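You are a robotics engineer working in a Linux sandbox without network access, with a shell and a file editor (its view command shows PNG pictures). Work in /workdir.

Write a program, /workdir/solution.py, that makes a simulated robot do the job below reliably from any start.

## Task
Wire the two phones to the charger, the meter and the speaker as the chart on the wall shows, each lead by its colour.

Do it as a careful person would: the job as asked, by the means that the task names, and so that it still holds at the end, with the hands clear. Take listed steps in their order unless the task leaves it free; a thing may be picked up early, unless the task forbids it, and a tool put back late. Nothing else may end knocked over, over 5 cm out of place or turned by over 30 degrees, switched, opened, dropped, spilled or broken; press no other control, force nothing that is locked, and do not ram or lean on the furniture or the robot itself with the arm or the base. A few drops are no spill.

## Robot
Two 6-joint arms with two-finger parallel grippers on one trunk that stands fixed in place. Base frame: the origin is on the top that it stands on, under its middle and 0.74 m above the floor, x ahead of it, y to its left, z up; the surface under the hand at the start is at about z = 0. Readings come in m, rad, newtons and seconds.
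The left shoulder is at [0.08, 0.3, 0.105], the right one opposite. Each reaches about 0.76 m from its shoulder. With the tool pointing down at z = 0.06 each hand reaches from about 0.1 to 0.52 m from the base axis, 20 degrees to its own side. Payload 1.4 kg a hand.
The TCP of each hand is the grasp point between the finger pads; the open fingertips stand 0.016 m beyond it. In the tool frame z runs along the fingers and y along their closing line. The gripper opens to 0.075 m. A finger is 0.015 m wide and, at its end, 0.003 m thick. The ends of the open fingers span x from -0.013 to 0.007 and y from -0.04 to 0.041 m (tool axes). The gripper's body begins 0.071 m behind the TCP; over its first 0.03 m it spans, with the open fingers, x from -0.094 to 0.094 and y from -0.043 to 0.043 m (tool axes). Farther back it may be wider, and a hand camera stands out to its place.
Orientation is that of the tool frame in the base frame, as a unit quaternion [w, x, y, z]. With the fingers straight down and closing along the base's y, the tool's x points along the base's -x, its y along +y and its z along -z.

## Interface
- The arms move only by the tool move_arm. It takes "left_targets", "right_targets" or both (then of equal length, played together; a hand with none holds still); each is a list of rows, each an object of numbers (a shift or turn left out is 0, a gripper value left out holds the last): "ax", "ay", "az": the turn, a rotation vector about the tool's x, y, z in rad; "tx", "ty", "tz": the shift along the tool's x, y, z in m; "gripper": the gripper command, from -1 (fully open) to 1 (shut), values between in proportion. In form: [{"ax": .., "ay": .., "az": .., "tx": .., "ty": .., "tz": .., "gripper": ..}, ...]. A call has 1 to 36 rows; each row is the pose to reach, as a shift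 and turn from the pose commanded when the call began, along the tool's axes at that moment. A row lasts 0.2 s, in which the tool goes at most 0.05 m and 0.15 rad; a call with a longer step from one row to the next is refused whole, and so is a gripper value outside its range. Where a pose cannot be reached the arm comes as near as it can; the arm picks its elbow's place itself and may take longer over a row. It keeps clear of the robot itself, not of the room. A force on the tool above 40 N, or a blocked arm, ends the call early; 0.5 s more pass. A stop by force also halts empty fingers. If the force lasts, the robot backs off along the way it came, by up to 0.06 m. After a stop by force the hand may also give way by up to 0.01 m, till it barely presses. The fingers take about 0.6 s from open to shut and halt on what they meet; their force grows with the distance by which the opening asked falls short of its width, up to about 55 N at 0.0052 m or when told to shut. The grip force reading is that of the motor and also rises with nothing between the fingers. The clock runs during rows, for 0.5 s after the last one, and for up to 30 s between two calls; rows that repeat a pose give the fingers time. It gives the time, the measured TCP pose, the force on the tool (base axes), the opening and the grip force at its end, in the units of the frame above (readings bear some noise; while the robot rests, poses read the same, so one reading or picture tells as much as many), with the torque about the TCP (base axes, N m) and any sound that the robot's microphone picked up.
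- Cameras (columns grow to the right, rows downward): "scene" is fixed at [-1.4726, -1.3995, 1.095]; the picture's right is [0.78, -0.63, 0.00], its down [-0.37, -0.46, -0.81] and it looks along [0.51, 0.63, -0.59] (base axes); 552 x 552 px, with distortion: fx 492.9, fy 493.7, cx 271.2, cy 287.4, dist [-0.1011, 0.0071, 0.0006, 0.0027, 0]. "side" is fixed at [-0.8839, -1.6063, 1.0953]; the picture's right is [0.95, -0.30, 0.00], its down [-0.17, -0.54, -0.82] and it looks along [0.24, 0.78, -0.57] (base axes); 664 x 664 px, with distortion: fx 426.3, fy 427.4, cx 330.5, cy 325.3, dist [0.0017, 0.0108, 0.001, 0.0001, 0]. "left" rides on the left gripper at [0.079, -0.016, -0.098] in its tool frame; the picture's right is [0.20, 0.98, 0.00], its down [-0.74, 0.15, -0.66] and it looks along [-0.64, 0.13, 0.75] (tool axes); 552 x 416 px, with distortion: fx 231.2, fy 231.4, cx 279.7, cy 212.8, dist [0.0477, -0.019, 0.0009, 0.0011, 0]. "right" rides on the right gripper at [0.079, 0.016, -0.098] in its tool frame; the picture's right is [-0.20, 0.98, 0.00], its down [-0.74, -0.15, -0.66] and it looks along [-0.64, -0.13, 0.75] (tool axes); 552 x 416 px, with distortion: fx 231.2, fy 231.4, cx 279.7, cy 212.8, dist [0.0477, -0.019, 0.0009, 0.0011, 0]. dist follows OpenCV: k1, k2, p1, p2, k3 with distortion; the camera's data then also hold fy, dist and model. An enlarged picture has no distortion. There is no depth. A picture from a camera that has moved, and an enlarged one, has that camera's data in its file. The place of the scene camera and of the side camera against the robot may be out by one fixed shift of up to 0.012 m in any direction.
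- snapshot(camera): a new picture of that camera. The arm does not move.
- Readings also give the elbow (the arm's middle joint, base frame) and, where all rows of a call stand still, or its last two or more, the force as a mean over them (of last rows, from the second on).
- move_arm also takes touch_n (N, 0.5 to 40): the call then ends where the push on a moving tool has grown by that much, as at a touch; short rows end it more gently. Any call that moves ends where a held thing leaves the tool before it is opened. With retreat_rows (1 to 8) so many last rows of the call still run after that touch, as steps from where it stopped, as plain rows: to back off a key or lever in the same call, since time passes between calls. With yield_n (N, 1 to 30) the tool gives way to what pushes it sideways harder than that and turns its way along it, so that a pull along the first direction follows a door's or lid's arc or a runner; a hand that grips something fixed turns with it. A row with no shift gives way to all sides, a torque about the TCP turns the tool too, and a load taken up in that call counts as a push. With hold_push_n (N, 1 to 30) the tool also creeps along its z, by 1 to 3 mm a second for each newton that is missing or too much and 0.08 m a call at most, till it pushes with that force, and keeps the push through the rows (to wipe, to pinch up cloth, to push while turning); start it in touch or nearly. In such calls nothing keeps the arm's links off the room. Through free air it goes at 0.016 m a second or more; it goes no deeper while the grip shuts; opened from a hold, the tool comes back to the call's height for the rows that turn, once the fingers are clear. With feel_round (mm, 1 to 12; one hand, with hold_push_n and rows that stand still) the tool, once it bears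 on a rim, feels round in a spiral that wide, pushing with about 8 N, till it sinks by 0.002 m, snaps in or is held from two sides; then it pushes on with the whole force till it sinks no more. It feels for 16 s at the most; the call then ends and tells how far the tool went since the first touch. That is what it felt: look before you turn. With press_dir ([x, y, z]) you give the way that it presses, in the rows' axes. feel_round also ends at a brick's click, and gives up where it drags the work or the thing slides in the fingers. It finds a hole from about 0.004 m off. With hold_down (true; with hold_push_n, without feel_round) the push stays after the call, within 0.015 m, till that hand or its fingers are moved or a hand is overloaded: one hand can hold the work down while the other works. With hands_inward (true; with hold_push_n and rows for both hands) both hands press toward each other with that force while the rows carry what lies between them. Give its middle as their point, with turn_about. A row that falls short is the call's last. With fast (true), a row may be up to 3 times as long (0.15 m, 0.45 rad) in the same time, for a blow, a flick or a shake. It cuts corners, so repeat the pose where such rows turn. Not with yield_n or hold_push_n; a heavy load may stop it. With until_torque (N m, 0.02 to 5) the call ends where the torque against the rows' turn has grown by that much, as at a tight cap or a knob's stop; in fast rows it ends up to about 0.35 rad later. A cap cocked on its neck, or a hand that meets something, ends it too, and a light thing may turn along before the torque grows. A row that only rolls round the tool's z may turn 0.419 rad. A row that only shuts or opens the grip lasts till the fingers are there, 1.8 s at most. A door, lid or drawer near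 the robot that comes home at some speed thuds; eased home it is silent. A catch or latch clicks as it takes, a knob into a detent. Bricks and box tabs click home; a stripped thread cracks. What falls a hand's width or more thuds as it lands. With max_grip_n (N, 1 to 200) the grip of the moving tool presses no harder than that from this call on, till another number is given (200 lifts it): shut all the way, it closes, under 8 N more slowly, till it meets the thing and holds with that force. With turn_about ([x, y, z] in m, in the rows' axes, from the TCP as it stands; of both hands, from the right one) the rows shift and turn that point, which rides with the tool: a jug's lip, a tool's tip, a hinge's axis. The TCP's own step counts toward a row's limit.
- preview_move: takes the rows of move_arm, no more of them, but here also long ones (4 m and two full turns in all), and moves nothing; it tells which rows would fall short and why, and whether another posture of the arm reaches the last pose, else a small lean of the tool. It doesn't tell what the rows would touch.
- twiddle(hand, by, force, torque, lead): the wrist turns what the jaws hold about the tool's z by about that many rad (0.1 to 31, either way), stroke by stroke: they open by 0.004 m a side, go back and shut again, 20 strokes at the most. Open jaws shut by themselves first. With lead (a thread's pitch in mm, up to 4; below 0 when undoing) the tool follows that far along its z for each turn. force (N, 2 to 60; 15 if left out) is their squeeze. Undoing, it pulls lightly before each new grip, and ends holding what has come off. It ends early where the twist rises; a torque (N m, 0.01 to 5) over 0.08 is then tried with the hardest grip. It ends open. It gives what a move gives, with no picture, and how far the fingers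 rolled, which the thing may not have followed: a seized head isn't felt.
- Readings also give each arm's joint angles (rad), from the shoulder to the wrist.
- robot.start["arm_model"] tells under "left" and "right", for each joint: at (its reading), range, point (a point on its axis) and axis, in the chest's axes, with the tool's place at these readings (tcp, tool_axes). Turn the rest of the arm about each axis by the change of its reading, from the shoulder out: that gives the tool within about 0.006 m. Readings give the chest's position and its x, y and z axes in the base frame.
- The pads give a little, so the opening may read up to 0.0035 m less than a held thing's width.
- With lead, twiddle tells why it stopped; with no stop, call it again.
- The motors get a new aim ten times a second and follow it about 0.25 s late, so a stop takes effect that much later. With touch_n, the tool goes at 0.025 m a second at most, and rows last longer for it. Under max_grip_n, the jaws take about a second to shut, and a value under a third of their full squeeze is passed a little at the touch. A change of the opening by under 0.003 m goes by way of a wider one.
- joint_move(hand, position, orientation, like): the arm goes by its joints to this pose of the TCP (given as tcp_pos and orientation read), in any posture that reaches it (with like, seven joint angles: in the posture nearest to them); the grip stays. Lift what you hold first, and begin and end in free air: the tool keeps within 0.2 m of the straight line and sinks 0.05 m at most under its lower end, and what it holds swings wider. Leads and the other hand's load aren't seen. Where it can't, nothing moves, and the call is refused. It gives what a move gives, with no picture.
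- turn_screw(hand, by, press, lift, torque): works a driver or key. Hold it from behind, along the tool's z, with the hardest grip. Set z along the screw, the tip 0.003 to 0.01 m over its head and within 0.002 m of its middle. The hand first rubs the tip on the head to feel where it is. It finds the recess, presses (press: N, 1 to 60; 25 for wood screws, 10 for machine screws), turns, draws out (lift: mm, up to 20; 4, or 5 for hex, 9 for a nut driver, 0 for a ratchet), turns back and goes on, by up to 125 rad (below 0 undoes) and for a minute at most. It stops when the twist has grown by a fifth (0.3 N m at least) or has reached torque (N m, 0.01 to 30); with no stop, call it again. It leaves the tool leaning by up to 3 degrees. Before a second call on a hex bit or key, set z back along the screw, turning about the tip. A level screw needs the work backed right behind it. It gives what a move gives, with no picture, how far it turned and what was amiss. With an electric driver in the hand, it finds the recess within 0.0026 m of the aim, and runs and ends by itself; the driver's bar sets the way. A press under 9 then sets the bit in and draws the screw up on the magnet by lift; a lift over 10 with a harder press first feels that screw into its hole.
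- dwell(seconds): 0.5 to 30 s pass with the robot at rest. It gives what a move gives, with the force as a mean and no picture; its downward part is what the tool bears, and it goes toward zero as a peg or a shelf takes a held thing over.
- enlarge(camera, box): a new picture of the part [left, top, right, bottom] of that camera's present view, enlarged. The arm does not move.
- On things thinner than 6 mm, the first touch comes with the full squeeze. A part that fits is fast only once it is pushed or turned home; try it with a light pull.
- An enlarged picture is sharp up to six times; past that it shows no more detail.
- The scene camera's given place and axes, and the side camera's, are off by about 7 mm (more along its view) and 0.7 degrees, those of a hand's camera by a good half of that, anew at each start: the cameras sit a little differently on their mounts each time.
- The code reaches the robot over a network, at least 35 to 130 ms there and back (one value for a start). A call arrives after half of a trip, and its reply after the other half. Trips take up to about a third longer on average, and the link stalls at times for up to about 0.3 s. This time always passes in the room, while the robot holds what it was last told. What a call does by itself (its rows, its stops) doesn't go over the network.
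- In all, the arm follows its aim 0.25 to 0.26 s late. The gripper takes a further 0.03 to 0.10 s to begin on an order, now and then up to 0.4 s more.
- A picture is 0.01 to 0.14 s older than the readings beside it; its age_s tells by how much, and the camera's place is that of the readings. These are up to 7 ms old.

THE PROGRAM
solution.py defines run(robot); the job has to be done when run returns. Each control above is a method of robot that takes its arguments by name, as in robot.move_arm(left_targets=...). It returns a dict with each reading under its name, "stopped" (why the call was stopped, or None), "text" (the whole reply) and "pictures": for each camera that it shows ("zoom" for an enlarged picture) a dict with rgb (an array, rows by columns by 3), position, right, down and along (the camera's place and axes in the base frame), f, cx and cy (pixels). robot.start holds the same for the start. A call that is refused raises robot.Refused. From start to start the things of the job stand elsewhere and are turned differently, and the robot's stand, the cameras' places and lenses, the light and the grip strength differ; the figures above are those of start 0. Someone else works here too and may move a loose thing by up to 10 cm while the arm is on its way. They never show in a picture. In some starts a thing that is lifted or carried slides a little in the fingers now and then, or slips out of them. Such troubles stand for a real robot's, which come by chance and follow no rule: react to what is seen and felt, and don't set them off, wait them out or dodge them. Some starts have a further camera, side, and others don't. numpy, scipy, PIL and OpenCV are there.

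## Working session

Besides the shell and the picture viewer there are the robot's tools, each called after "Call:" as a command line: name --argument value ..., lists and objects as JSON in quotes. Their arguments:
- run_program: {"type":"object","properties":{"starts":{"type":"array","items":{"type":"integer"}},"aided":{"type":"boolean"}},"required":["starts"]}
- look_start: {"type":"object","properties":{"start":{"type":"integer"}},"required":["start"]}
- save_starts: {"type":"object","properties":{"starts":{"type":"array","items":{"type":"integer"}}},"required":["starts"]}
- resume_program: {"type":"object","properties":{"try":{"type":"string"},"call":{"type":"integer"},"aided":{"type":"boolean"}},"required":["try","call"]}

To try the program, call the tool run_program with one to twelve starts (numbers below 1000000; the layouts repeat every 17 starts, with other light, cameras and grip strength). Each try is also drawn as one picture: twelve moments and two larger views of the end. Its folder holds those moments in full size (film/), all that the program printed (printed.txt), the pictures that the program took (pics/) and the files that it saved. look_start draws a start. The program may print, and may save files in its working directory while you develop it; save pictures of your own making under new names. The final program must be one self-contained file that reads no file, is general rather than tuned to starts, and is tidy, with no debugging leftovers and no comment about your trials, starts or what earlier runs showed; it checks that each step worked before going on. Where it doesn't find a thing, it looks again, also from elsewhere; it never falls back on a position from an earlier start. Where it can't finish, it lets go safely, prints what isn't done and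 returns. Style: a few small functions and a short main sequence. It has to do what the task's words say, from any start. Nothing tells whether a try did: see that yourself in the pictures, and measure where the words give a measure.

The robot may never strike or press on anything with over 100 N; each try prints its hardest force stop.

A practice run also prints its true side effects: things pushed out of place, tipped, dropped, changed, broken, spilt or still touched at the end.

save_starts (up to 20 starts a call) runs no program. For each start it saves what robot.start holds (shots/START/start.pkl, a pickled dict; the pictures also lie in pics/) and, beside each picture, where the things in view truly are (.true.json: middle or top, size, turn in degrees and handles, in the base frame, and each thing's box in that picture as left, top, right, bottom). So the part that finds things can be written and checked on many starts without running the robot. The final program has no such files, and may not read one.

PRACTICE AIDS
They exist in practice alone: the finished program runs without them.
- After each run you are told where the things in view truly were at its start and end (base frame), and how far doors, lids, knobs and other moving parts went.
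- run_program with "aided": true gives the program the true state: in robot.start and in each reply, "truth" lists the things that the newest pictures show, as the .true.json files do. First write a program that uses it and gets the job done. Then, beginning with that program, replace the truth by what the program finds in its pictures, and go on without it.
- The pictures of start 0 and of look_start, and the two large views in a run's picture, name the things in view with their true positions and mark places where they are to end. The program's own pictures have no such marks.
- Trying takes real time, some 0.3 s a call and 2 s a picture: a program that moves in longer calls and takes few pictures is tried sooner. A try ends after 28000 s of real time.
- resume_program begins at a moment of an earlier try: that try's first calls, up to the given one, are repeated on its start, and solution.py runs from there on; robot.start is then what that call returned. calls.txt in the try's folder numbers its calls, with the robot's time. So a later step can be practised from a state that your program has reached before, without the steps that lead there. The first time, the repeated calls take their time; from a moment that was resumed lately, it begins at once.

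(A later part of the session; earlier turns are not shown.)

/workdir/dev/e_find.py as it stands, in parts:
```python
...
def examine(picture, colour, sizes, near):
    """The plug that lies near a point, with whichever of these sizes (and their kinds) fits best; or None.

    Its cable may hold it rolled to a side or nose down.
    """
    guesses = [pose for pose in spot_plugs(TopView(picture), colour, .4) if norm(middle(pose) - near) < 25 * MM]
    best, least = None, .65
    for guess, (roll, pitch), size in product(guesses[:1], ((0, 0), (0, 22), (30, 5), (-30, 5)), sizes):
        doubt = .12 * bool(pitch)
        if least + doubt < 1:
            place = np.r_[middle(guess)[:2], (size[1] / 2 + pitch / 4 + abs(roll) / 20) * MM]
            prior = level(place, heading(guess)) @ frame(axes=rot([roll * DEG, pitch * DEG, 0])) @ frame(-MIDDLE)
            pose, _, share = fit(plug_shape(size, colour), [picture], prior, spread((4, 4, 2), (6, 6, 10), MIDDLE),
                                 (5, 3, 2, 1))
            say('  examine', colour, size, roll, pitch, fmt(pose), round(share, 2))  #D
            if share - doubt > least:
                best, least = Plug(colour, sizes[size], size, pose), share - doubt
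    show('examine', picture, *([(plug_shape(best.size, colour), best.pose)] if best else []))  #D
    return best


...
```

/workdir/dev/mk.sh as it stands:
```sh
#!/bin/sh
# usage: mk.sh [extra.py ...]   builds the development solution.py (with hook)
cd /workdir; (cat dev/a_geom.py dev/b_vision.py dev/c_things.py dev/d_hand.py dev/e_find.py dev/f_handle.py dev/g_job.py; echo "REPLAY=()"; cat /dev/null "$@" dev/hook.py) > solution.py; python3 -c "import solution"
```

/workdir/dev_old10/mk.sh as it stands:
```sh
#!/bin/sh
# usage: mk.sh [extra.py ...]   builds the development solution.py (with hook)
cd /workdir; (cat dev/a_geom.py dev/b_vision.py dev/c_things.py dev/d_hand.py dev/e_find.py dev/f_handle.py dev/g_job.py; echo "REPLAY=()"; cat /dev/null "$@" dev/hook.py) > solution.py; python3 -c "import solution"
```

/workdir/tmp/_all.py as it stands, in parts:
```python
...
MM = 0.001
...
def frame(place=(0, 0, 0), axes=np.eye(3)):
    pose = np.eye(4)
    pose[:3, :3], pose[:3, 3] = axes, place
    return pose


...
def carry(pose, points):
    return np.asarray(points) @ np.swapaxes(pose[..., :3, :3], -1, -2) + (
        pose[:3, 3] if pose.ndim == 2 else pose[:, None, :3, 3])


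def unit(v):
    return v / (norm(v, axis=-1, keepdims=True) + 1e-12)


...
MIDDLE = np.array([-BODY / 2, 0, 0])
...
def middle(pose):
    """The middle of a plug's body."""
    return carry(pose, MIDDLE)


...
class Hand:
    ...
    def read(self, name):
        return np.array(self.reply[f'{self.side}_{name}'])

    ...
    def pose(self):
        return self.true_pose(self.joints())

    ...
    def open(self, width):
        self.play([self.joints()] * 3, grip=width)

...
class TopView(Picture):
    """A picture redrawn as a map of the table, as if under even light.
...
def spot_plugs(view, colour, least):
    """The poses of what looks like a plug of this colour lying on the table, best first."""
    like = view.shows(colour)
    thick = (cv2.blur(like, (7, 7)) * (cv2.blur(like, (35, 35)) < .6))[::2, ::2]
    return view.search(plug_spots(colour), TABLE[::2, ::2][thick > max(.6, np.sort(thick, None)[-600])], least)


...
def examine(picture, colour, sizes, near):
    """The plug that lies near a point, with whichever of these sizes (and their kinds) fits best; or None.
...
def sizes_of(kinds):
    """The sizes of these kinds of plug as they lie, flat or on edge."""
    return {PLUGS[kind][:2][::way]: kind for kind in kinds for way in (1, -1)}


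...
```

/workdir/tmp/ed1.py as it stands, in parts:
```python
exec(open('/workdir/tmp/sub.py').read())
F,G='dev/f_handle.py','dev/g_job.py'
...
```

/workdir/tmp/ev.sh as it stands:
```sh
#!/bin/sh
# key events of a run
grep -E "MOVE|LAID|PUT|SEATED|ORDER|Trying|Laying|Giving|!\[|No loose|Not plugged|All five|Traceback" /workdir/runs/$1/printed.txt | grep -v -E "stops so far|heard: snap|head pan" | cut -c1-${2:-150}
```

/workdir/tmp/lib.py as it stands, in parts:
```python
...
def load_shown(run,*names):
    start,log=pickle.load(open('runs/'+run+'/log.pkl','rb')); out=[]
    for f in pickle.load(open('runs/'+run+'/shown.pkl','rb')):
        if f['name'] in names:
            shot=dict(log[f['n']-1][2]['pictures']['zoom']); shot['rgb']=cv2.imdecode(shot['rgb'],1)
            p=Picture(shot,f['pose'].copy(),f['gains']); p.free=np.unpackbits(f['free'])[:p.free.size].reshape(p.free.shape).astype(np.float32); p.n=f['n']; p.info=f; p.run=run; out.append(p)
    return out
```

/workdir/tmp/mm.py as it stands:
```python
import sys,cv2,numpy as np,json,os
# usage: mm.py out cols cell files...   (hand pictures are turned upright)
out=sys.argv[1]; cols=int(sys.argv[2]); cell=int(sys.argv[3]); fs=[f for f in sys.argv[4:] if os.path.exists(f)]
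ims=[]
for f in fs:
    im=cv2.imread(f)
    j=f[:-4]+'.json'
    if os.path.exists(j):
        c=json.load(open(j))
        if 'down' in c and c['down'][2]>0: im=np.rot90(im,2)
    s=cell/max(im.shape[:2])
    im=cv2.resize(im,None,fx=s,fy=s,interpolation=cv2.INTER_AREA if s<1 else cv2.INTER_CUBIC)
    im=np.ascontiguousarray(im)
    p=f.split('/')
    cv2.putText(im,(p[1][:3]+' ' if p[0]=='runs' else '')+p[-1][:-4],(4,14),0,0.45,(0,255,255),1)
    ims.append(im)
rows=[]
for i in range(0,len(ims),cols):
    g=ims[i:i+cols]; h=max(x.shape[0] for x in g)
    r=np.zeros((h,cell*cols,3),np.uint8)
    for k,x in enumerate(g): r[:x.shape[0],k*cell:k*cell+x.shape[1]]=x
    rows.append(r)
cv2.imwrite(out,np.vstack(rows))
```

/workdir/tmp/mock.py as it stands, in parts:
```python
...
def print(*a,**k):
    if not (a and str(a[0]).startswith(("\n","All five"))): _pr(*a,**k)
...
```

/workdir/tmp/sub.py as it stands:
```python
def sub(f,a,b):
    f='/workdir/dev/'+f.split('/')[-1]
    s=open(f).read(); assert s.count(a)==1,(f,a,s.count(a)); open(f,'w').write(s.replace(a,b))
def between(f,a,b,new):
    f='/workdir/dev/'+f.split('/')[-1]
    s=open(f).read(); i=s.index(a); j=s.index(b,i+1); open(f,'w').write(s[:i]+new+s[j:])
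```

View /workdir/tmp/a.png

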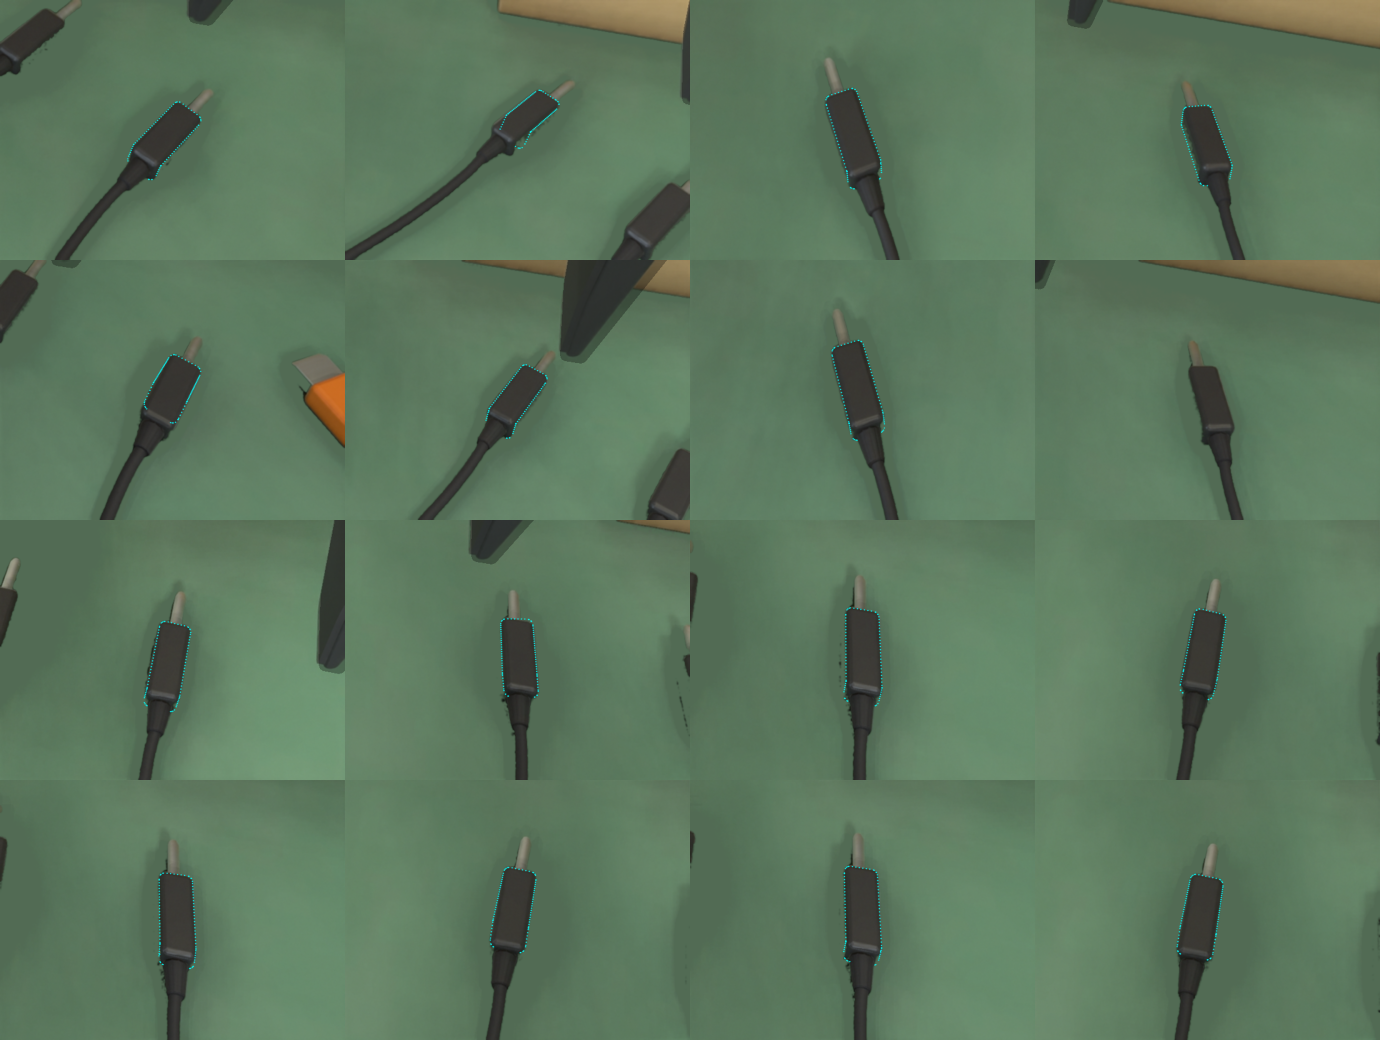

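```bash
cd /workdir && cat > tmp/dark8.py <<'EOF'
exec(open('/workdir/tmp/lib.py').read())
import glob,copy
L=[]
say=lambda*a:L.append(a[-1]); show=lambda*a:None
K={'black':['jack'],'red':['barrel'],'blue':['A','C'],'orange':['A','C'],'purple':['A','C']}
D={c:[] for c in K}
for r in sorted(glob.glob('runs/01[6-8]*')):
    if not os.path.exists(r+'/log.pkl'): continue
    for p in load_shown(r[5:],'examine'):
      v=TopView(p)
      for c in K:
        g=spot_plugs(v,c,.8)
        if not g: continue
        L.clear(); e=examine(p,c,sizes_of(K[c]),middle(g[0]))
        if e and max(L)>.9:
            eye=carry(inv(g[0]@frame(MIDDLE)),p.pose[:3,3])
            D[c].append(np.r_[carry(inv(g[0]@frame(MIDDLE)),middle(e.pose))*1000,eye[:2]/eye[2]])
        else: print(r,p.n,c,[float(x) for x in L])
for c,d in D.items():
    d=np.array(d)
    if len(d): print(c,len(d),d.mean(0),d.std(0),np.polyfit(d[:,3],d[:,0],1),np.polyfit(d[:,4],d[:,1],1))
EOF
python3 tmp/dark8.py
```

```text
runs/017_start17 33 purple [0.47, 0.63, 0.86, 0.65, 0.38, 0.58, 0.68, 0.72, 0.65, 0.71, 0.72, 0.65, 0.43, 0.66, 0.75, 0.65]
runs/018_start13 52 black [0.56, 0.63, 0.61, 0.43]
runs/018_start5 52 black [0.53, 0.64, 0.68, 0.56]
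runs/018_start9 51 black [0.78, 0.75, 0.71, 0.5]
black 21 [-3.39  0.27  0.82 -0.65  0.07] [0.96 0.98 0.73 0.12 0.24] [ 2.95 -1.47] [3.47 0.04]
blue 2 [ 0.82 -2.18 -0.99 -0.54  0.66] [3.48 1.86 0.   0.12 0.03] [29.64 16.82] [-70.97  44.79]
purple 21 [-0.69 -0.24 -0.11 -0.72  0.05] [1.51 1.34 0.98 0.24 0.32] [3.33 1.71] [ 0.8  -0.29]
```

```bash
cd /workdir && cat > tmp/ed.py <<'EOF'
exec(open('/workdir/tmp/sub.py').read())
sub('e_find.py','''            place = np.r_[middle(guess)[:2], (size[1] / 2 + pitch / 4 + abs(roll) / 20) * MM]
''','''            top = middle(guess) + unit(picture.pose[:3, 3] - middle(guess)) * (size[1] - 6) * 1.3 * MM
            place = np.r_[top[:2], (size[1] / 2 + pitch / 4 + abs(roll) / 20) * MM]
''')
EOF
python3 tmp/ed.py; python3 tmp/dark8.py; sh dev/mk.sh && python3 tmp/mock.py 0 | tail -5; nproc
```

```text
runs/017_start17 33 purple [0.49, 0.67, 0.85, 0.67, 0.39, 0.56, 0.75, 0.69, 0.66, 0.6, 0.73, 0.65, 0.43, 0.6, 0.75, 0.78]
runs/018_start13 52 black [0.56, 0.54, 0.55, 0.53]
runs/018_start5 52 black [0.7, 0.76, 0.76, 0.8]
runs/018_start6 39 black [0.58, 0.79, 0.62, 0.72]
runs/018_start9 51 black [0.77, 0.79, 0.6, 0.8]
black 20 [-3.51  0.26  1.01 -0.65  0.06] [0.99 1.06 0.77 0.11 0.24] [ 3.61 -1.18] [3.8  0.05]
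blue 2 [ 0.77 -2.12 -0.91 -0.54  0.66] [3.48 1.86 0.   0.12 0.03] [29.65 16.78] [-70.67  44.65]
purple 21 [-0.8  -0.24  0.03 -0.72  0.05] [1.55 1.34 0.99 0.24 0.32] [3.73 1.89] [ 0.92 -0.29]
MOVE purple meter OUT (16, 9) [-107.0 -190.0 4.0 | 0.0 0.0 0.0] True right 40 0 cost -0.00 None 608
SEATED meter OUT
MOVE purple pink phone USB (13, 8) [-109.3 -277.3 4.0 | 0.0 0.0 -34.4] True right 40 0 cost 0.03 None 630
SEATED pink phone USB
0 t 653 calls 285 pics 159 lim 0.08 cpu 19 | ora>lA0.88 <-120,310> (-120,390,0) | bla>lj0.96 <-120,70> (-120,150,0) blal blal | red>lb1.01 <-120,50> (-120,200,0) redl redl | pur>lA0.95 <-130,250> (-80,340,0) | blu>rA1.01 <-120,50> (-120,-50,0) blur blur | ora>lA1.03 <-120,-160> (-120,-90,0) orar orar | pur>lC1.24 <-120,30> (-120,-110,0) pur>rA1.85 <-120,-270> (-120,-190,0) purr purr
2
```

```bash
cd /workdir && cat > tmp/ed.py <<'EOF'
exec(open('/workdir/tmp/sub.py').read())
sub('e_find.py','''            top = middle(guess) + unit(picture.pose[:3, 3] - middle(guess)) * (size[1] - 6) * 1.3 * MM
            place = np.r_[top[:2], (size[1] / 2 + pitch / 4 + abs(roll) / 20) * MM]
''','''            place = np.r_[middle(guess)[:2], (size[1] / 2 + pitch / 4 + abs(roll) / 20) * MM]
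''')
EOF
python3 tmp/ed.py; sh dev/mk.sh
```

```text
(no output)
```

Call:
run_program --starts '[51,23,109,61,114,67]'

```text
start 51: the program ran to its end; ended at 862 s after 589 calls; force stops 0; side effects: none; picture: runs/031_start51/film.png
truly, at the start (base frame, m): black lead middle [0.278, 0.228, 0.002]; black plug middle [0.386, 0.232, 0.005], turned -102.0 degrees; black plug middle [0.374, 0.179, 0.005], turned -102.0 degrees; orange lead middle [0.263, 0.038, 0.002]; orange plug middle [0.35, 0.099, 0.005], turned -70.0 degrees; red lead middle [0.308, -0.079, 0.003]; red plug middle [0.413, -0.07, 0.006], turned -72.0 degrees; purple lead middle [0.187, -0.07, 0.002]; blue lead middle [0.271, -0.258, 0.002]; blue plug middle [0.375, -0.25, 0.004], turned -101.0 degrees; blue plug middle [0.367, -0.303, 0.005], turned -101.0 degrees; pink phone middle [0.531, -0.263, 0.038], turned -90.0 degrees; test speaker middle [0.499, 0.175, 0.066], turned -90.0 degrees; red swivel cap middle [0.308, -0.38, 0.007], turned -90.0 degrees; charge meter middle [0.494, -0.166, 0.052], turned -90.0 degrees; guide disc middle [0.46, -0.435, 0.009], turned -90.0 degrees
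truly, at the end (base frame, m): black lead middle [0.352, 0.125, 0.021]; black plug middle [0.454, 0.155, 0.046], turned -90.0 degrees; black plug middle [0.454, 0.097, 0.037], turned -90.0 degrees; orange lead middle [0.353, -0.117, 0.024]; orange plug middle [0.452, -0.082, 0.046], turned -90.0 degrees; orange plug middle [0.45, -0.146, 0.046], turned -90.0 degrees; red lead middle [0.361, 0.096, 0.027]; purple lead middle [0.352, -0.221, 0.022]; purple plug middle [0.451, -0.186, 0.046], turned -90.0 degrees; purple plug middle [0.45, -0.263, 0.038], turned -90.0 degrees; blue lead middle [0.353, 0.017, 0.022]; blue plug middle [0.45, 0.07, 0.038], turned -90.0 degrees; blue plug middle [0.452, -0.04, 0.046], turned -90.0 degrees; blue swivel cap middle [0.26, -0.428, 0.007], turned -90.0 degrees; purple swivel cap middle [0.308, -0.428, 0.007], turned -90.0 degrees; yellow swivel cap middle [0.26, -0.38, 0.007], turned -90.0 degrees
                                                                                                                                                                                                                                                                                                                                                                                                                                                                                                                                                                                                                                                                                                                                                                                                                                                                                                                                                                                                                                                                                                                                                                                                                                                                                                                                                                                                                                                                                                      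                                                                                                                                                                                                                                                                                                                                                                                                                                                                                                                                                                                                                                                                                                                                                                                                                                                                                                                                                                                                                                                                                            .

start 23: the program ran to its end; ended at 739 s after 538 calls; force stops 0; side effects: none; picture: runs/031_start23/film.png
truly, at the start (base frame, m): black lead middle [0.234, 0.336, 0.002]; black plug middle [0.34, 0.361, 0.005], turned -91.0 degrees; black plug middle [0.339, 0.307, 0.005], turned -91.0 degrees; orange lead middle [0.197, 0.113, 0.002]; orange plug middle [0.274, 0.186, 0.005], turned -61.0 degrees; orange plug middle [0.298, 0.138, 0.004], turned -61.0 degrees; red lead middle [0.199, 0.014, 0.002]; red plug middle [0.275, 0.088, 0.006], turned -61.0 degrees; red plug middle [0.302, 0.041, 0.006], turned -61.0 degrees; purple lead middle [0.228, -0.091, 0.002]; purple plug middle [0.32, -0.04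, 0.005], turned -75.0 degrees; purple plug middle [0.332, -0.092, 0.004], turned -75.0 degrees; blue plug middle [0.347, -0.184, 0.005], turned -63.0 degrees; test speaker middle [0.449, 0.275, 0.066], turned -90.0 degrees; guide disc middle [0.41, -0.335, 0.009], turned -90.0 degrees; lock knob middle [0.315, -0.38, 0.009], turned -90.0 degrees
truly, at the end (base frame, m): black lead middle [0.302, 0.222, 0.02]; black plug middle [0.404, 0.255, 0.046], turned -90.0 degrees; black plug middle [0.404, 0.197, 0.038], turned -90.0 degrees; orange lead middle [0.303, -0.013, 0.023]; orange plug middle [0.402, 0.018, 0.046], turned -90.0 degrees; orange plug middle [0.4, -0.046, 0.046], turned -90.0 degrees; red lead middle [0.311, 0.2, 0.026]; red plug middle [0.402, 0.295, 0.046], turned -90.0 degrees; red plug middle [0.402, 0.102, 0.046], turned -90.0 degrees; purple lead middle [0.302, -0.122, 0.022]; purple plug middle [0.401, -0.086, 0.046], turned -90.0 degrees; purple plug middle [0.4, -0.163, 0.038], turned -90.0 degrees; blue lead middle [0.303, 0.118, 0.022]; green swivel cap middle [0.258, -0.376, 0.007], turned -90.0 degrees; lock knob middle [0.315, -0.38, 0.009], turned -90.0 degrees; guide disc middle [0.41, -0.335, 0.009], turned -90.0 degrees
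                                                                                                                                                                                                                                                                                                                                                                                                                                                                                                                                                                                                                                                                                                                                                                                                                                                                                                                                                                                                                                                                                                                                                                                                                                                                                                                                                                                                                                                                                                                                                                                                                                                                                                                                                                                                                                                                                                                                                                                                                                                                                                                                                                                                                                                                                                                                                                                                                                                                                                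                                                                                                  .

start 109: the program ran to its end; ended at 904 s after 628 calls; force stops 0; side effects: none; picture: runs/031_start109/film.png
truly, at the start (base frame, m): black lead middle [0.193, 0.275, 0.003]; black plug middle [0.301, 0.287, 0.005], turned -99.0 degrees; black plug middle [0.293, 0.233, 0.006], turned -98.0 degrees; orange lead middle [0.299, 0.226, 0.002]; orange plug middle [0.404, 0.235, 0.005], turned -100.0 degrees; orange plug middle [0.394, 0.182, 0.004], turned -100.0 degrees; red lead middle [0.283, 0.055, 0.003]; red plug middle [0.365, 0.121, 0.006], turned -68.0 degrees; red plug middle [0.39, 0.072, 0.006], turned -67.0 degrees; purple lead middle [0.26, 0.03, 0.003]; purple plug middle [0.362, 0.013, 0.005], turned -112.0 degrees; purple plug middle [0.342, -0.037, 0.004], turned -111.0 degrees; blue lead middle [0.285, -0.111, 0.002]; blue plug middle [0.387, -0.089, 0.004], turned -93.0 degrees; blue plug middle [0.385, -0.143, 0.005], turned -93.0 degrees; test speaker middle [0.499, 0.325, 0.066], turned -90.0 degrees
truly, at the end (base frame, m): black lead middle [0.36, 0.282, 0.02]; black plug middle [0.453, 0.247, 0.037], turned -90.0 degrees; black plug middle [0.454, 0.305, 0.046], turned -90.0 degrees; orange lead middle [0.353, 0.036, 0.024]; orange plug middle [0.452, 0.068, 0.046], turned -90.0 degrees; orange plug middle [0.45, 0.004, 0.046], turned -90.0 degrees; red lead middle [0.361, 0.249, 0.026]; red plug middle [0.452, 0.345, 0.046], turned -90.0 degrees; red plug middle [0.452, 0.152, 0.046], turned -90.0 degrees; purple lead middle [0.352, -0.07, 0.022]; purple plug middle [0.452, -0.036, 0.046], turned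 -90.0 degrees; purple plug middle [0.45, -0.113, 0.038], turned -90.0 degrees; blue lead middle [0.353, 0.166, 0.022]; blue plug middle [0.45, 0.22, 0.038], turned -90.0 degrees; green swivel cap middle [0.308, -0.326, 0.007], turned -90.0 degrees; lock knob middle [0.365, -0.33, 0.009], turned -90.0 degrees
                                                                                                                                                                                                                                                                                                                                                                                                                                                                                                                                                                                                                                                                                                                                                                                                                                                                                                                                                                                                                                                                                                                                                                                                                                                                                                                                                                                                                                                                                                                                                                                                                                                                                                                                                                                                                                                                                                                                                                                                                                                                                                                                                                         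                                                                                                                                                                                                                                                                                                                                                                                                                         .

start 61: the program ran to its end; ended at 716 s after 536 calls; force stops 0; side effects: none; picture: runs/031_start61/film.png
truly, at the start (base frame, m): black lead middle [0.259, 0.362, 0.002]; black plug middle [0.361, 0.4, 0.005], turned -84.0 degrees; black plug middle [0.367, 0.347, 0.005], turned -84.0 degrees; orange lead middle [0.255, 0.258, 0.002]; orange plug middle [0.36, 0.266, 0.005], turned -101.0 degrees; orange plug middle [0.349, 0.213, 0.004], turned -101.0 degrees; red lead middle [0.199, 0.143, 0.002]; red plug middle [0.305, 0.15, 0.006], turned -101.0 degrees; red plug middle [0.295, 0.097, 0.006], turned -101.0 degrees; purple lead middle [0.265, -0.02, 0.002]; purple plug middle [0.357, 0.032, 0.005], turned -75.0 degrees; purple plug middle [0.37, -0.02, 0.004], turned -75.0 degrees; blue lead middle [0.188, -0.046, 0.003]; blue plug middle [0.288, -0.079, 0.005], turned -124.0 degrees; blue plug middle [0.259, -0.125, 0.005], turned -123.0 degrees; test speaker middle [0.449, 0.325, 0.066], turned -90.0 degrees
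truly, at the end (base frame, m): black lead middle [0.301, 0.279, 0.021]; black plug middle [0.403, 0.305, 0.046], turned -90.0 degrees; black plug middle [0.404, 0.247, 0.038], turned -90.0 degrees; orange lead middle [0.303, 0.037, 0.024]; orange plug middle [0.402, 0.068, 0.046], turned -90.0 degrees; orange plug middle [0.4, 0.004, 0.046], turned -90.0 degrees; red lead middle [0.311, 0.248, 0.027]; red plug middle [0.401, 0.345, 0.046], turned -90.0 degrees; red plug middle [0.402, 0.152, 0.046], turned -90.0 degrees; purple lead middle [0.302, -0.072, 0.022]; purple plug middle [0.401, -0.036, 0.046], turned -90.0 degrees; purple plug middle [0.4, -0.113, 0.038], turned -90.0 degrees; blue lead middle [0.303, 0.165, 0.022]; blue plug middle [0.4, 0.22, 0.038], turned -90.0 degrees; blue plug middle [0.402, 0.11, 0.046], turned -90.0 degrees; lock knob middle [0.315, -0.33, 0.009], turned -90.0 degrees
                                                                                                                                                                                                                                                                                                                                                                                                                                                                                                                                                                                                                                                                                                                                                                                                                                                                                                                                                                                                                                                                                                                                                                                                                                                                                                                                                                                                                                                                                                                                     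                                                                                                                                                                                                                                                                                                                                                                                                                                                                                                                                                                                                                                                                                                                                                                                                                                                                                                                                                                                                                                                             .

start 114: the program ran to its end; ended at 818 s after 574 calls; force stops 0; side effects: none; picture: runs/031_start114/film.png
truly, at the start (base frame, m): black lead middle [0.227, 0.231, 0.002]; black plug middle [0.316, 0.272, 0.005], turned -66.0 degrees; black plug middle [0.341, 0.226, 0.005], turned -62.0 degrees; orange lead middle [0.186, 0.21, 0.006]; orange plug middle [0.269, 0.245, 0.007], turned 123.0 degrees; red lead middle [0.24, 0.166, 0.004]; red plug middle [0.339, 0.163, 0.006], turned -108.0 degrees; red plug middle [0.338, 0.117, 0.006], turned -109.0 degrees; purple lead middle [0.157, 0.004, 0.003]; purple plug middle [0.257, 0.004, 0.004], turned -75.0 degrees; blue lead middle [0.106, -0.069, 0.003]; blue plug middle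 [0.205, -0.069, 0.004], turned -104.0 degrees; blue plug middle [0.203, -0.118, 0.005], turned -104.0 degrees; test speaker middle [0.449, 0.275, 0.066], turned -90.0 degrees; guide disc middle [0.41, -0.335, 0.009], turned -90.0 degrees; lock knob middle [0.315, -0.38, 0.009], turned -90.0 degrees
truly, at the end (base frame, m): black lead middle [0.308, 0.253, 0.02]; black plug middle [0.404, 0.255, 0.046], turned -90.0 degrees; black plug middle [0.403, 0.197, 0.037], turned -90.0 degrees; orange lead middle [0.305, -0.013, 0.029]; orange plug middle [0.401, 0.018, 0.046], turned 90.0 degrees; orange plug middle [0.4, -0.046, 0.046], turned 90.0 degrees; red lead middle [0.312, 0.199, 0.025]; red plug middle [0.402, 0.295, 0.046], turned -90.0 degrees; red plug middle [0.402, 0.102, 0.046], turned -90.0 degrees; purple lead middle [0.316, -0.092, 0.033]; purple plug middle [0.401, -0.086, 0.045], turned -90.0 degrees; purple plug middle [0.4, -0.163, 0.038], turned -90.0 degrees; blue lead middle [0.303, 0.118, 0.022]; blue plug middle [0.399, 0.17, 0.037], turned -90.0 degrees; blue plug middle [0.402, 0.06, 0.046], turned -90.0 degrees; green swivel cap middle [0.258, -0.376, 0.007], turned -90.0 degrees
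                                                                                                                                                                                                                                                                                                                                                                                                                                                                                                                                                                                                                                                                                                                                                                                                                                                                                                                                                                                                                                                                                                                                                                                                                                                                                                                                                                                                                                                                                                                                                                                                                                                                                                                                                                                                                                                                                                                                                                                                                                                                                                                                                                                                                                                                                                                                                                                                                                                                                                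                                                                                                  .

start 67: the program ran to its end; ended at 742 s after 548 calls; force stops 0; side effects: none; picture: runs/031_start67/film.png
truly, at the start (base frame, m): black lead middle [0.305, 0.296, 0.002]; black plug middle [0.407, 0.261, 0.005], turned -124.0 degrees; black plug middle [0.377, 0.216, 0.005], turned -124.0 degrees; orange lead middle [0.267, 0.128, 0.002]; orange plug middle [0.373, 0.131, 0.005], turned -103.0 degrees; orange plug middle [0.36, 0.079, 0.004], turned -103.0 degrees; red lead middle [0.255, -0.077, 0.003]; red plug middle [0.319, 0.008, 0.006], turned -52.0 degrees; red plug middle [0.352, -0.035, 0.006], turned -51.0 degrees; purple lead middle [0.317, -0.104, 0.003]; purple plug middle [0.412, -0.06, 0.005], turned -81.0 degrees; purple plug middle [0.421, -0.113, 0.004], turned -81.0 degrees; blue lead middle [0.275, -0.286, 0.002]; blue plug middle [0.366, -0.243, 0.004], turned -72.0 degrees; blue plug middle [0.384, -0.294, 0.005], turned -72.0 degrees; test speaker middle [0.499, 0.225, 0.066], turned -90.0 degrees
truly, at the end (base frame, m): black lead middle [0.362, 0.153, 0.023]; black plug middle [0.454, 0.205, 0.046], turned -90.0 degrees; black plug middle [0.453, 0.147, 0.038], turned -90.0 degrees; orange lead middle [0.353, -0.063, 0.024]; orange plug middle [0.452, -0.032, 0.046], turned -90.0 degrees; orange plug middle [0.45, -0.096, 0.046], turned -90.0 degrees; red lead middle [0.361, 0.146, 0.023]; red plug middle [0.45, 0.244, 0.046], turned -89.0 degrees; red plug middle [0.452, 0.052, 0.046], turned -90.0 degrees; purple lead middle [0.352, -0.173, 0.022]; purple plug middle [0.451, -0.136, 0.046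], turned -90.0 degrees; purple plug middle [0.45, -0.213, 0.038], turned -90.0 degrees; blue lead middle [0.354, 0.074, 0.022]; blue plug middle [0.45, 0.119, 0.038], turned -90.0 degrees; orange swivel cap middle [0.26, -0.426, 0.007], turned -90.0 degrees; blue swivel cap middle [0.26, -0.378, 0.007], turned -90.0 degrees
                                                                                                                                                                                                                                                                                                                                                                                                                                                                                                                                                                                                                                                                                                                                                                                                                                                                                                                                                                                                                                                                                                                                                                                                                                                                                                                                                                                                                                                                                                                                                                                                                                                                                                                                                                                                                                                                                                                                                                                                                                                                                                                                                         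                                                                                                                                                                                                                                                                                                                                                                                                                                         .
```

```bash
cd /workdir; for s in 51 23 109 61 114 67; do echo "== $s"; sh tmp/ev.sh 031_start$s | grep -v -E "^\[[0-9]+\] (MOVE|LAID|PUT|SEATED|ORDER)"; done; sh tmp/ev.sh 031_start67; grep -E "inspect" runs/031_start67/printed.txt
```

```text
== 51
All five leads are plugged in.
== 23
All five leads are plugged in.
== 109
Trying again: another lead lies across one purple plug
All five leads are plugged in.
== 61
All five leads are plugged in.
== 114
All five leads are plugged in.
== 67
Trying again: the fingers do not close on one black plug alone
All five leads are plugged in.
[38] ORDER purple {'black': ['orange'], 'blue': ['orange', 'red'], 'orange': ['purple', 'red'], 'purple': [], 'red': ['black', 'orange']}
[42] MOVE purple pink phone USB (13, 8) [-28.1 -160.0 3.8 | -1.5 0.2 8.6] False right 22 0 cost 0.94 [   0. -263.] 53.4
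[49] LAID -1 [-120. -180.]
[53] PUT [-130. -240.    4.] 0 0.025
[61] MOVE purple meter OUT (16, 9) [-120.6 -184.4 6.4 | 1.1 0.1 14.6] True right 40 0 cost -0.00 None 88.8
[89] SEATED meter OUT
[94] MOVE purple pink phone USB (13, 8) [-85.7 -264.6 3.4 | 0.4 0.5 -19.5] True right 40 0 cost 0.03 None 124.7
[120] SEATED pink phone USB
[129] ORDER black {'black': ['orange'], 'blue': ['orange', 'red'], 'orange': ['red'], 'red': ['black', 'orange']}
[133] MOVE orange meter IN (13, 8) [-91.6 26.4 4.0 | -1.4 1.2 -12.6] False left 22 0 cost 0.90 [-100.  310.] 167.2
[140] LAID -1 [-120.  390.]
[144] PUT [-120.  320.    4.] 0 0.014
[155] ORDER black {'black': [], 'blue': ['red'], 'orange': ['red'], 'red': ['black']}
[160] MOVE black speaker AUX (10, 10) [-49.1 205.7 5.6 | -1.8 -0.4 -33.1] False left 22 0 cost 0.94 [  0. 155.] 217.2
Trying again: the fingers do not close on one black plug alone
[172] MOVE black white phone jack (10, 10) [-78.1 160.8 4.0 | -1.7 -0.2 -33.2] False left 22 0 cost 0.96 [ 0. 97.] 231.8
[179] LAID -1 [-120.  180.]
[183] PUT [-120.  100.    4.] 0 0.0
[191] MOVE black speaker AUX (10, 10) [-115.0 164.8 5.3 | 0.0 -0.9 18.7] True left 40 0 cost 0.03 None 270.3
[219] SEATED speaker AUX
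[224] MOVE black white phone jack (10, 10) [-76.0 73.5 4.5 | -0.7 -1.3 -22.6] True left 40 0 cost 0.03 None 305.3
[248] SEATED white phone jack
[257] ORDER red {'blue': ['red'], 'orange': ['red'], 'red': []}
[261] MOVE red speaker 5 V (11, 11) [-135.1 -31.8 3.2 | -0.3 -0.4 58.9] False left 22 0 cost 1.08 [  0. 195.] 343.6
[269] LAID 1 [-110.   50.]
[274] PUT [-120.  140.    4.] 0 0.09
[282] MOVE red speaker 5 V (11, 11) [-101.5 143.0 4.5 | -0.2 5.2 -5.6] True left 40 0 cost -0.05 None 393.9
[314] SEATED speaker 5 V
[319] MOVE red charger 5 V (11, 11) [-105.3 53.0 4.7 | 0.7 0.2 -41.8] True left 40 0 cost 0.03 None 434.2
[345] SEATED charger 5 V
[354] ORDER blue {'blue': [], 'orange': []}
[358] MOVE blue white phone USB (13, 8) [-83.4 -289.4 3.0 | -0.7 1.7 18.2] False right 22 0 cost 1.14 [ 0.   51.04] 480.2
[365] LAID 1 [-120.  -30.]
[369] PUT [-170.   20.    4.] 0 0.069
[377] MOVE blue white phone USB (13, 8) [-153.1 17.4 1.3 | 2.0 0.5 -5.9] True left 40 0 cost -0.07 None 476.3
[406] SEATED white phone USB
[411] MOVE blue charger 1 (16, 9) [-112.2 -27.3 3.8 | 1.9 0.9 -35.9] True left 40 0 cost -0.00 None 563.0
[435] SEATED charger 1
[444] ORDER orange {'orange': []}
[449] MOVE orange meter IN (13, 8) [-103.8 319.8 4.4 | 0.2 0.2 16.5] False left 22 0 cost 1.12 [   0. -146.] 610.1
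[456] LAID -1 [-120.  -70.]
[460] PUT [-120. -130.    4.] 0 0.024
[468] MOVE orange charger 2 (16, 9) [-108.6 -85.6 3.5 | -0.6 0.4 16.0] True left 40 0 cost -0.00 None 652.5
[494] SEATED charger 2
[499] MOVE orange meter IN (13, 8) [-63.2 -152.8 3.1 | 0.6 0.2 -16.3] True right 40 0 cost 0.03 None 608.9
[528] SEATED meter IN
All five leads are plugged in.
[533] inspect meter IN [0.1 0.2 -0.2 | -0.1 0.4 0.8] 0.98 87
[534] inspect pink phone USB [0.5 0.6 -0.1 | -0.2 0.4 0.1] 0.9 58
[535] inspect meter OUT [-0.4 0.4 0.4 | -0.4 0.3 0.5] 0.84 95
[538] inspect charger 1 [-1.4 -0.2 1.7 | 0.2 -0.1 -0.1] 1.0 96
[539] inspect charger 5 V [0.6 -0.0 0.4 | -0.8 -0.1 -0.0] 1.0 88
[540] inspect charger 2 [-0.4 0.1 1.1 | 0.4 -0.4 0.0] 1.0 94
[544] inspect speaker 5 V [-1.2 0.2 0.2 | -0.6 -0.2 1.0] 0.94 52
[545] inspect white phone USB [-0.5 0.0 0.6 | -0.1 0.4 0.4] 0.89 87
[546] inspect white phone jack [-2.1 0.3 1.4 | -0.2 -0.9 0.3] 0.98 84
[547] inspect speaker AUX [-0.7 -0.1 1.4 | 0.4 -1.6 0.0] 0.91 85
```

View /workdir/runs/031_start67/film.png

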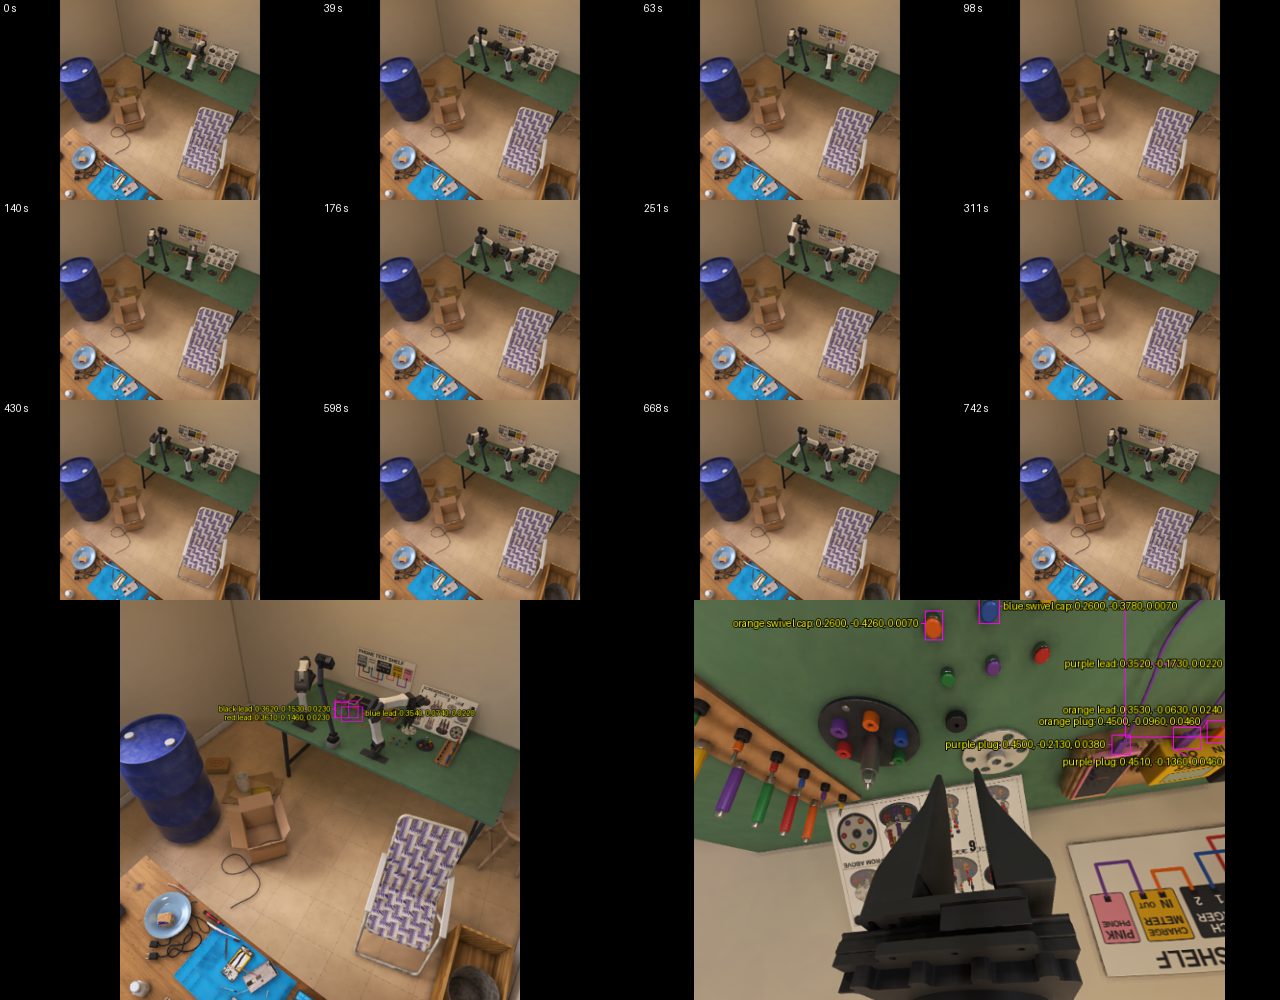

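```bash
cd /workdir && awk '/^\[282\] MOVE/,/^\[319\]/' runs/031_start67/printed.txt | grep -v -E "shelf|examine" | cut -c1-170; grep -n -E "heard" runs/031_start67/printed.txt; python3 tmp/mm.py tmp/a.png 2 690 runs/031_start67/d544_inspect.jpg runs/031_start67/d547_inspect.jpg runs/031_start67/d543_over.jpg $(ls runs/031_start23/d*_inspect.jpg | tail -4 | head -1); grep inspect runs/031_start23/printed.txt
```

```text
[282] MOVE red speaker 5 V (11, 11) [-101.5 143.0 4.5 | -0.2 5.2 -5.6] True left 40 0 cost -0.05 None 393.9
[284]   covered {'black': 0.0, 'blue': 0.0, 'orange': 0.0, 'purple': 0.0}
[284]   crowded 0.0
[286]  miss [1.3 0.6 0.2 | 0.0 0.4 0.1] higher 0.0
[287]  width 10.5 (11, 11) 12.1
[291]  held [0.2 0.2 0.6 | 0.0 -1.1 -0.6] 0.83
[295]  aim [-1.6 0.3 1.2 | 0.2 0.2 0.3]
[297]  aim [1.2 -0.1 -1.2 | -0.2 0.2 0.0]
[299]  aim [-0.9 0.3 1.8 | 0.1 -0.3 0.1]
[301]  aim [0.2 -0.0 -1.0 | -0.0 -0.1 -0.4]
[303]  aim [0.5 -0.5 0.8 | 0.0 0.1 0.3]
[305]   push 0 [1.8 -0.0 0.4 | 0.0 0.0 0.0] [-0.6 -0.1 -0.4] 
[307]   push 2 [3.7 -0.0 0.2 | 0.0 0.0 0.0] [-1.3  0.1 -1.3] 
[309]   push 4.5 [5.6 -0.1 0.1 | 0.0 0.0 0.0] [-4.8 -0.3 -0.5] 
[311]   push 7 [6.8 0.0 0.2 | 0.0 0.0 0.0] [-5.9  1.  -0.7] 
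  ![312] heard: snap
[313]   push 10 [10.3 0.0 0.3 | 0.0 0.0 0.0] [-8.4  0.2 -1. ] snap
[314] SEATED speaker 5 V
77:  ![87] heard: snap
104:  ![118] heard: snap
207:  ![217] heard: snap
231:  ![246] heard: snap
294:  ![312] heard: snap
320:  ![343] heard: snap
385:  ![404] heard: snap
410:  ![433] heard: snap
466:  ![492] heard: snap
494:  ![526] heard: snap
[523] inspect speaker 5 V [-0.4 0.4 0.4 | -0.6 -0.1 0.4] 0.98 48
[524] inspect white phone jack [-1.3 0.7 1.6 | -0.3 -1.1 0.0] 0.98 84
[525] inspect speaker AUX [-1.1 0.1 1.5 | 0.4 -1.7 -0.1] 0.84 85
[526] inspect white phone USB [0.1 0.3 -0.0 | -0.4 -0.1 -0.2] 0.72 87
[529] inspect charger 1 [-0.6 0.4 1.0 | -0.0 0.1 -0.1] 0.98 84
[530] inspect charger 2 [-0.5 0.6 0.9 | 0.2 -0.2 -0.2] 1.0 94
[531] inspect charger 5 V [0.5 0.7 0.1 | -0.1 -0.0 -0.3] 0.93 60
[535] inspect meter IN [0.2 0.1 -0.0 | 0.0 0.3 0.5] 1.0 87
[536] inspect meter OUT [0.9 0.6 -0.4 | 0.3 -0.5 0.5] 0.82 95
[537] inspect pink phone USB [0.7 0.4 -0.4 | -0.4 0.2 -0.6] 0.59 60
```

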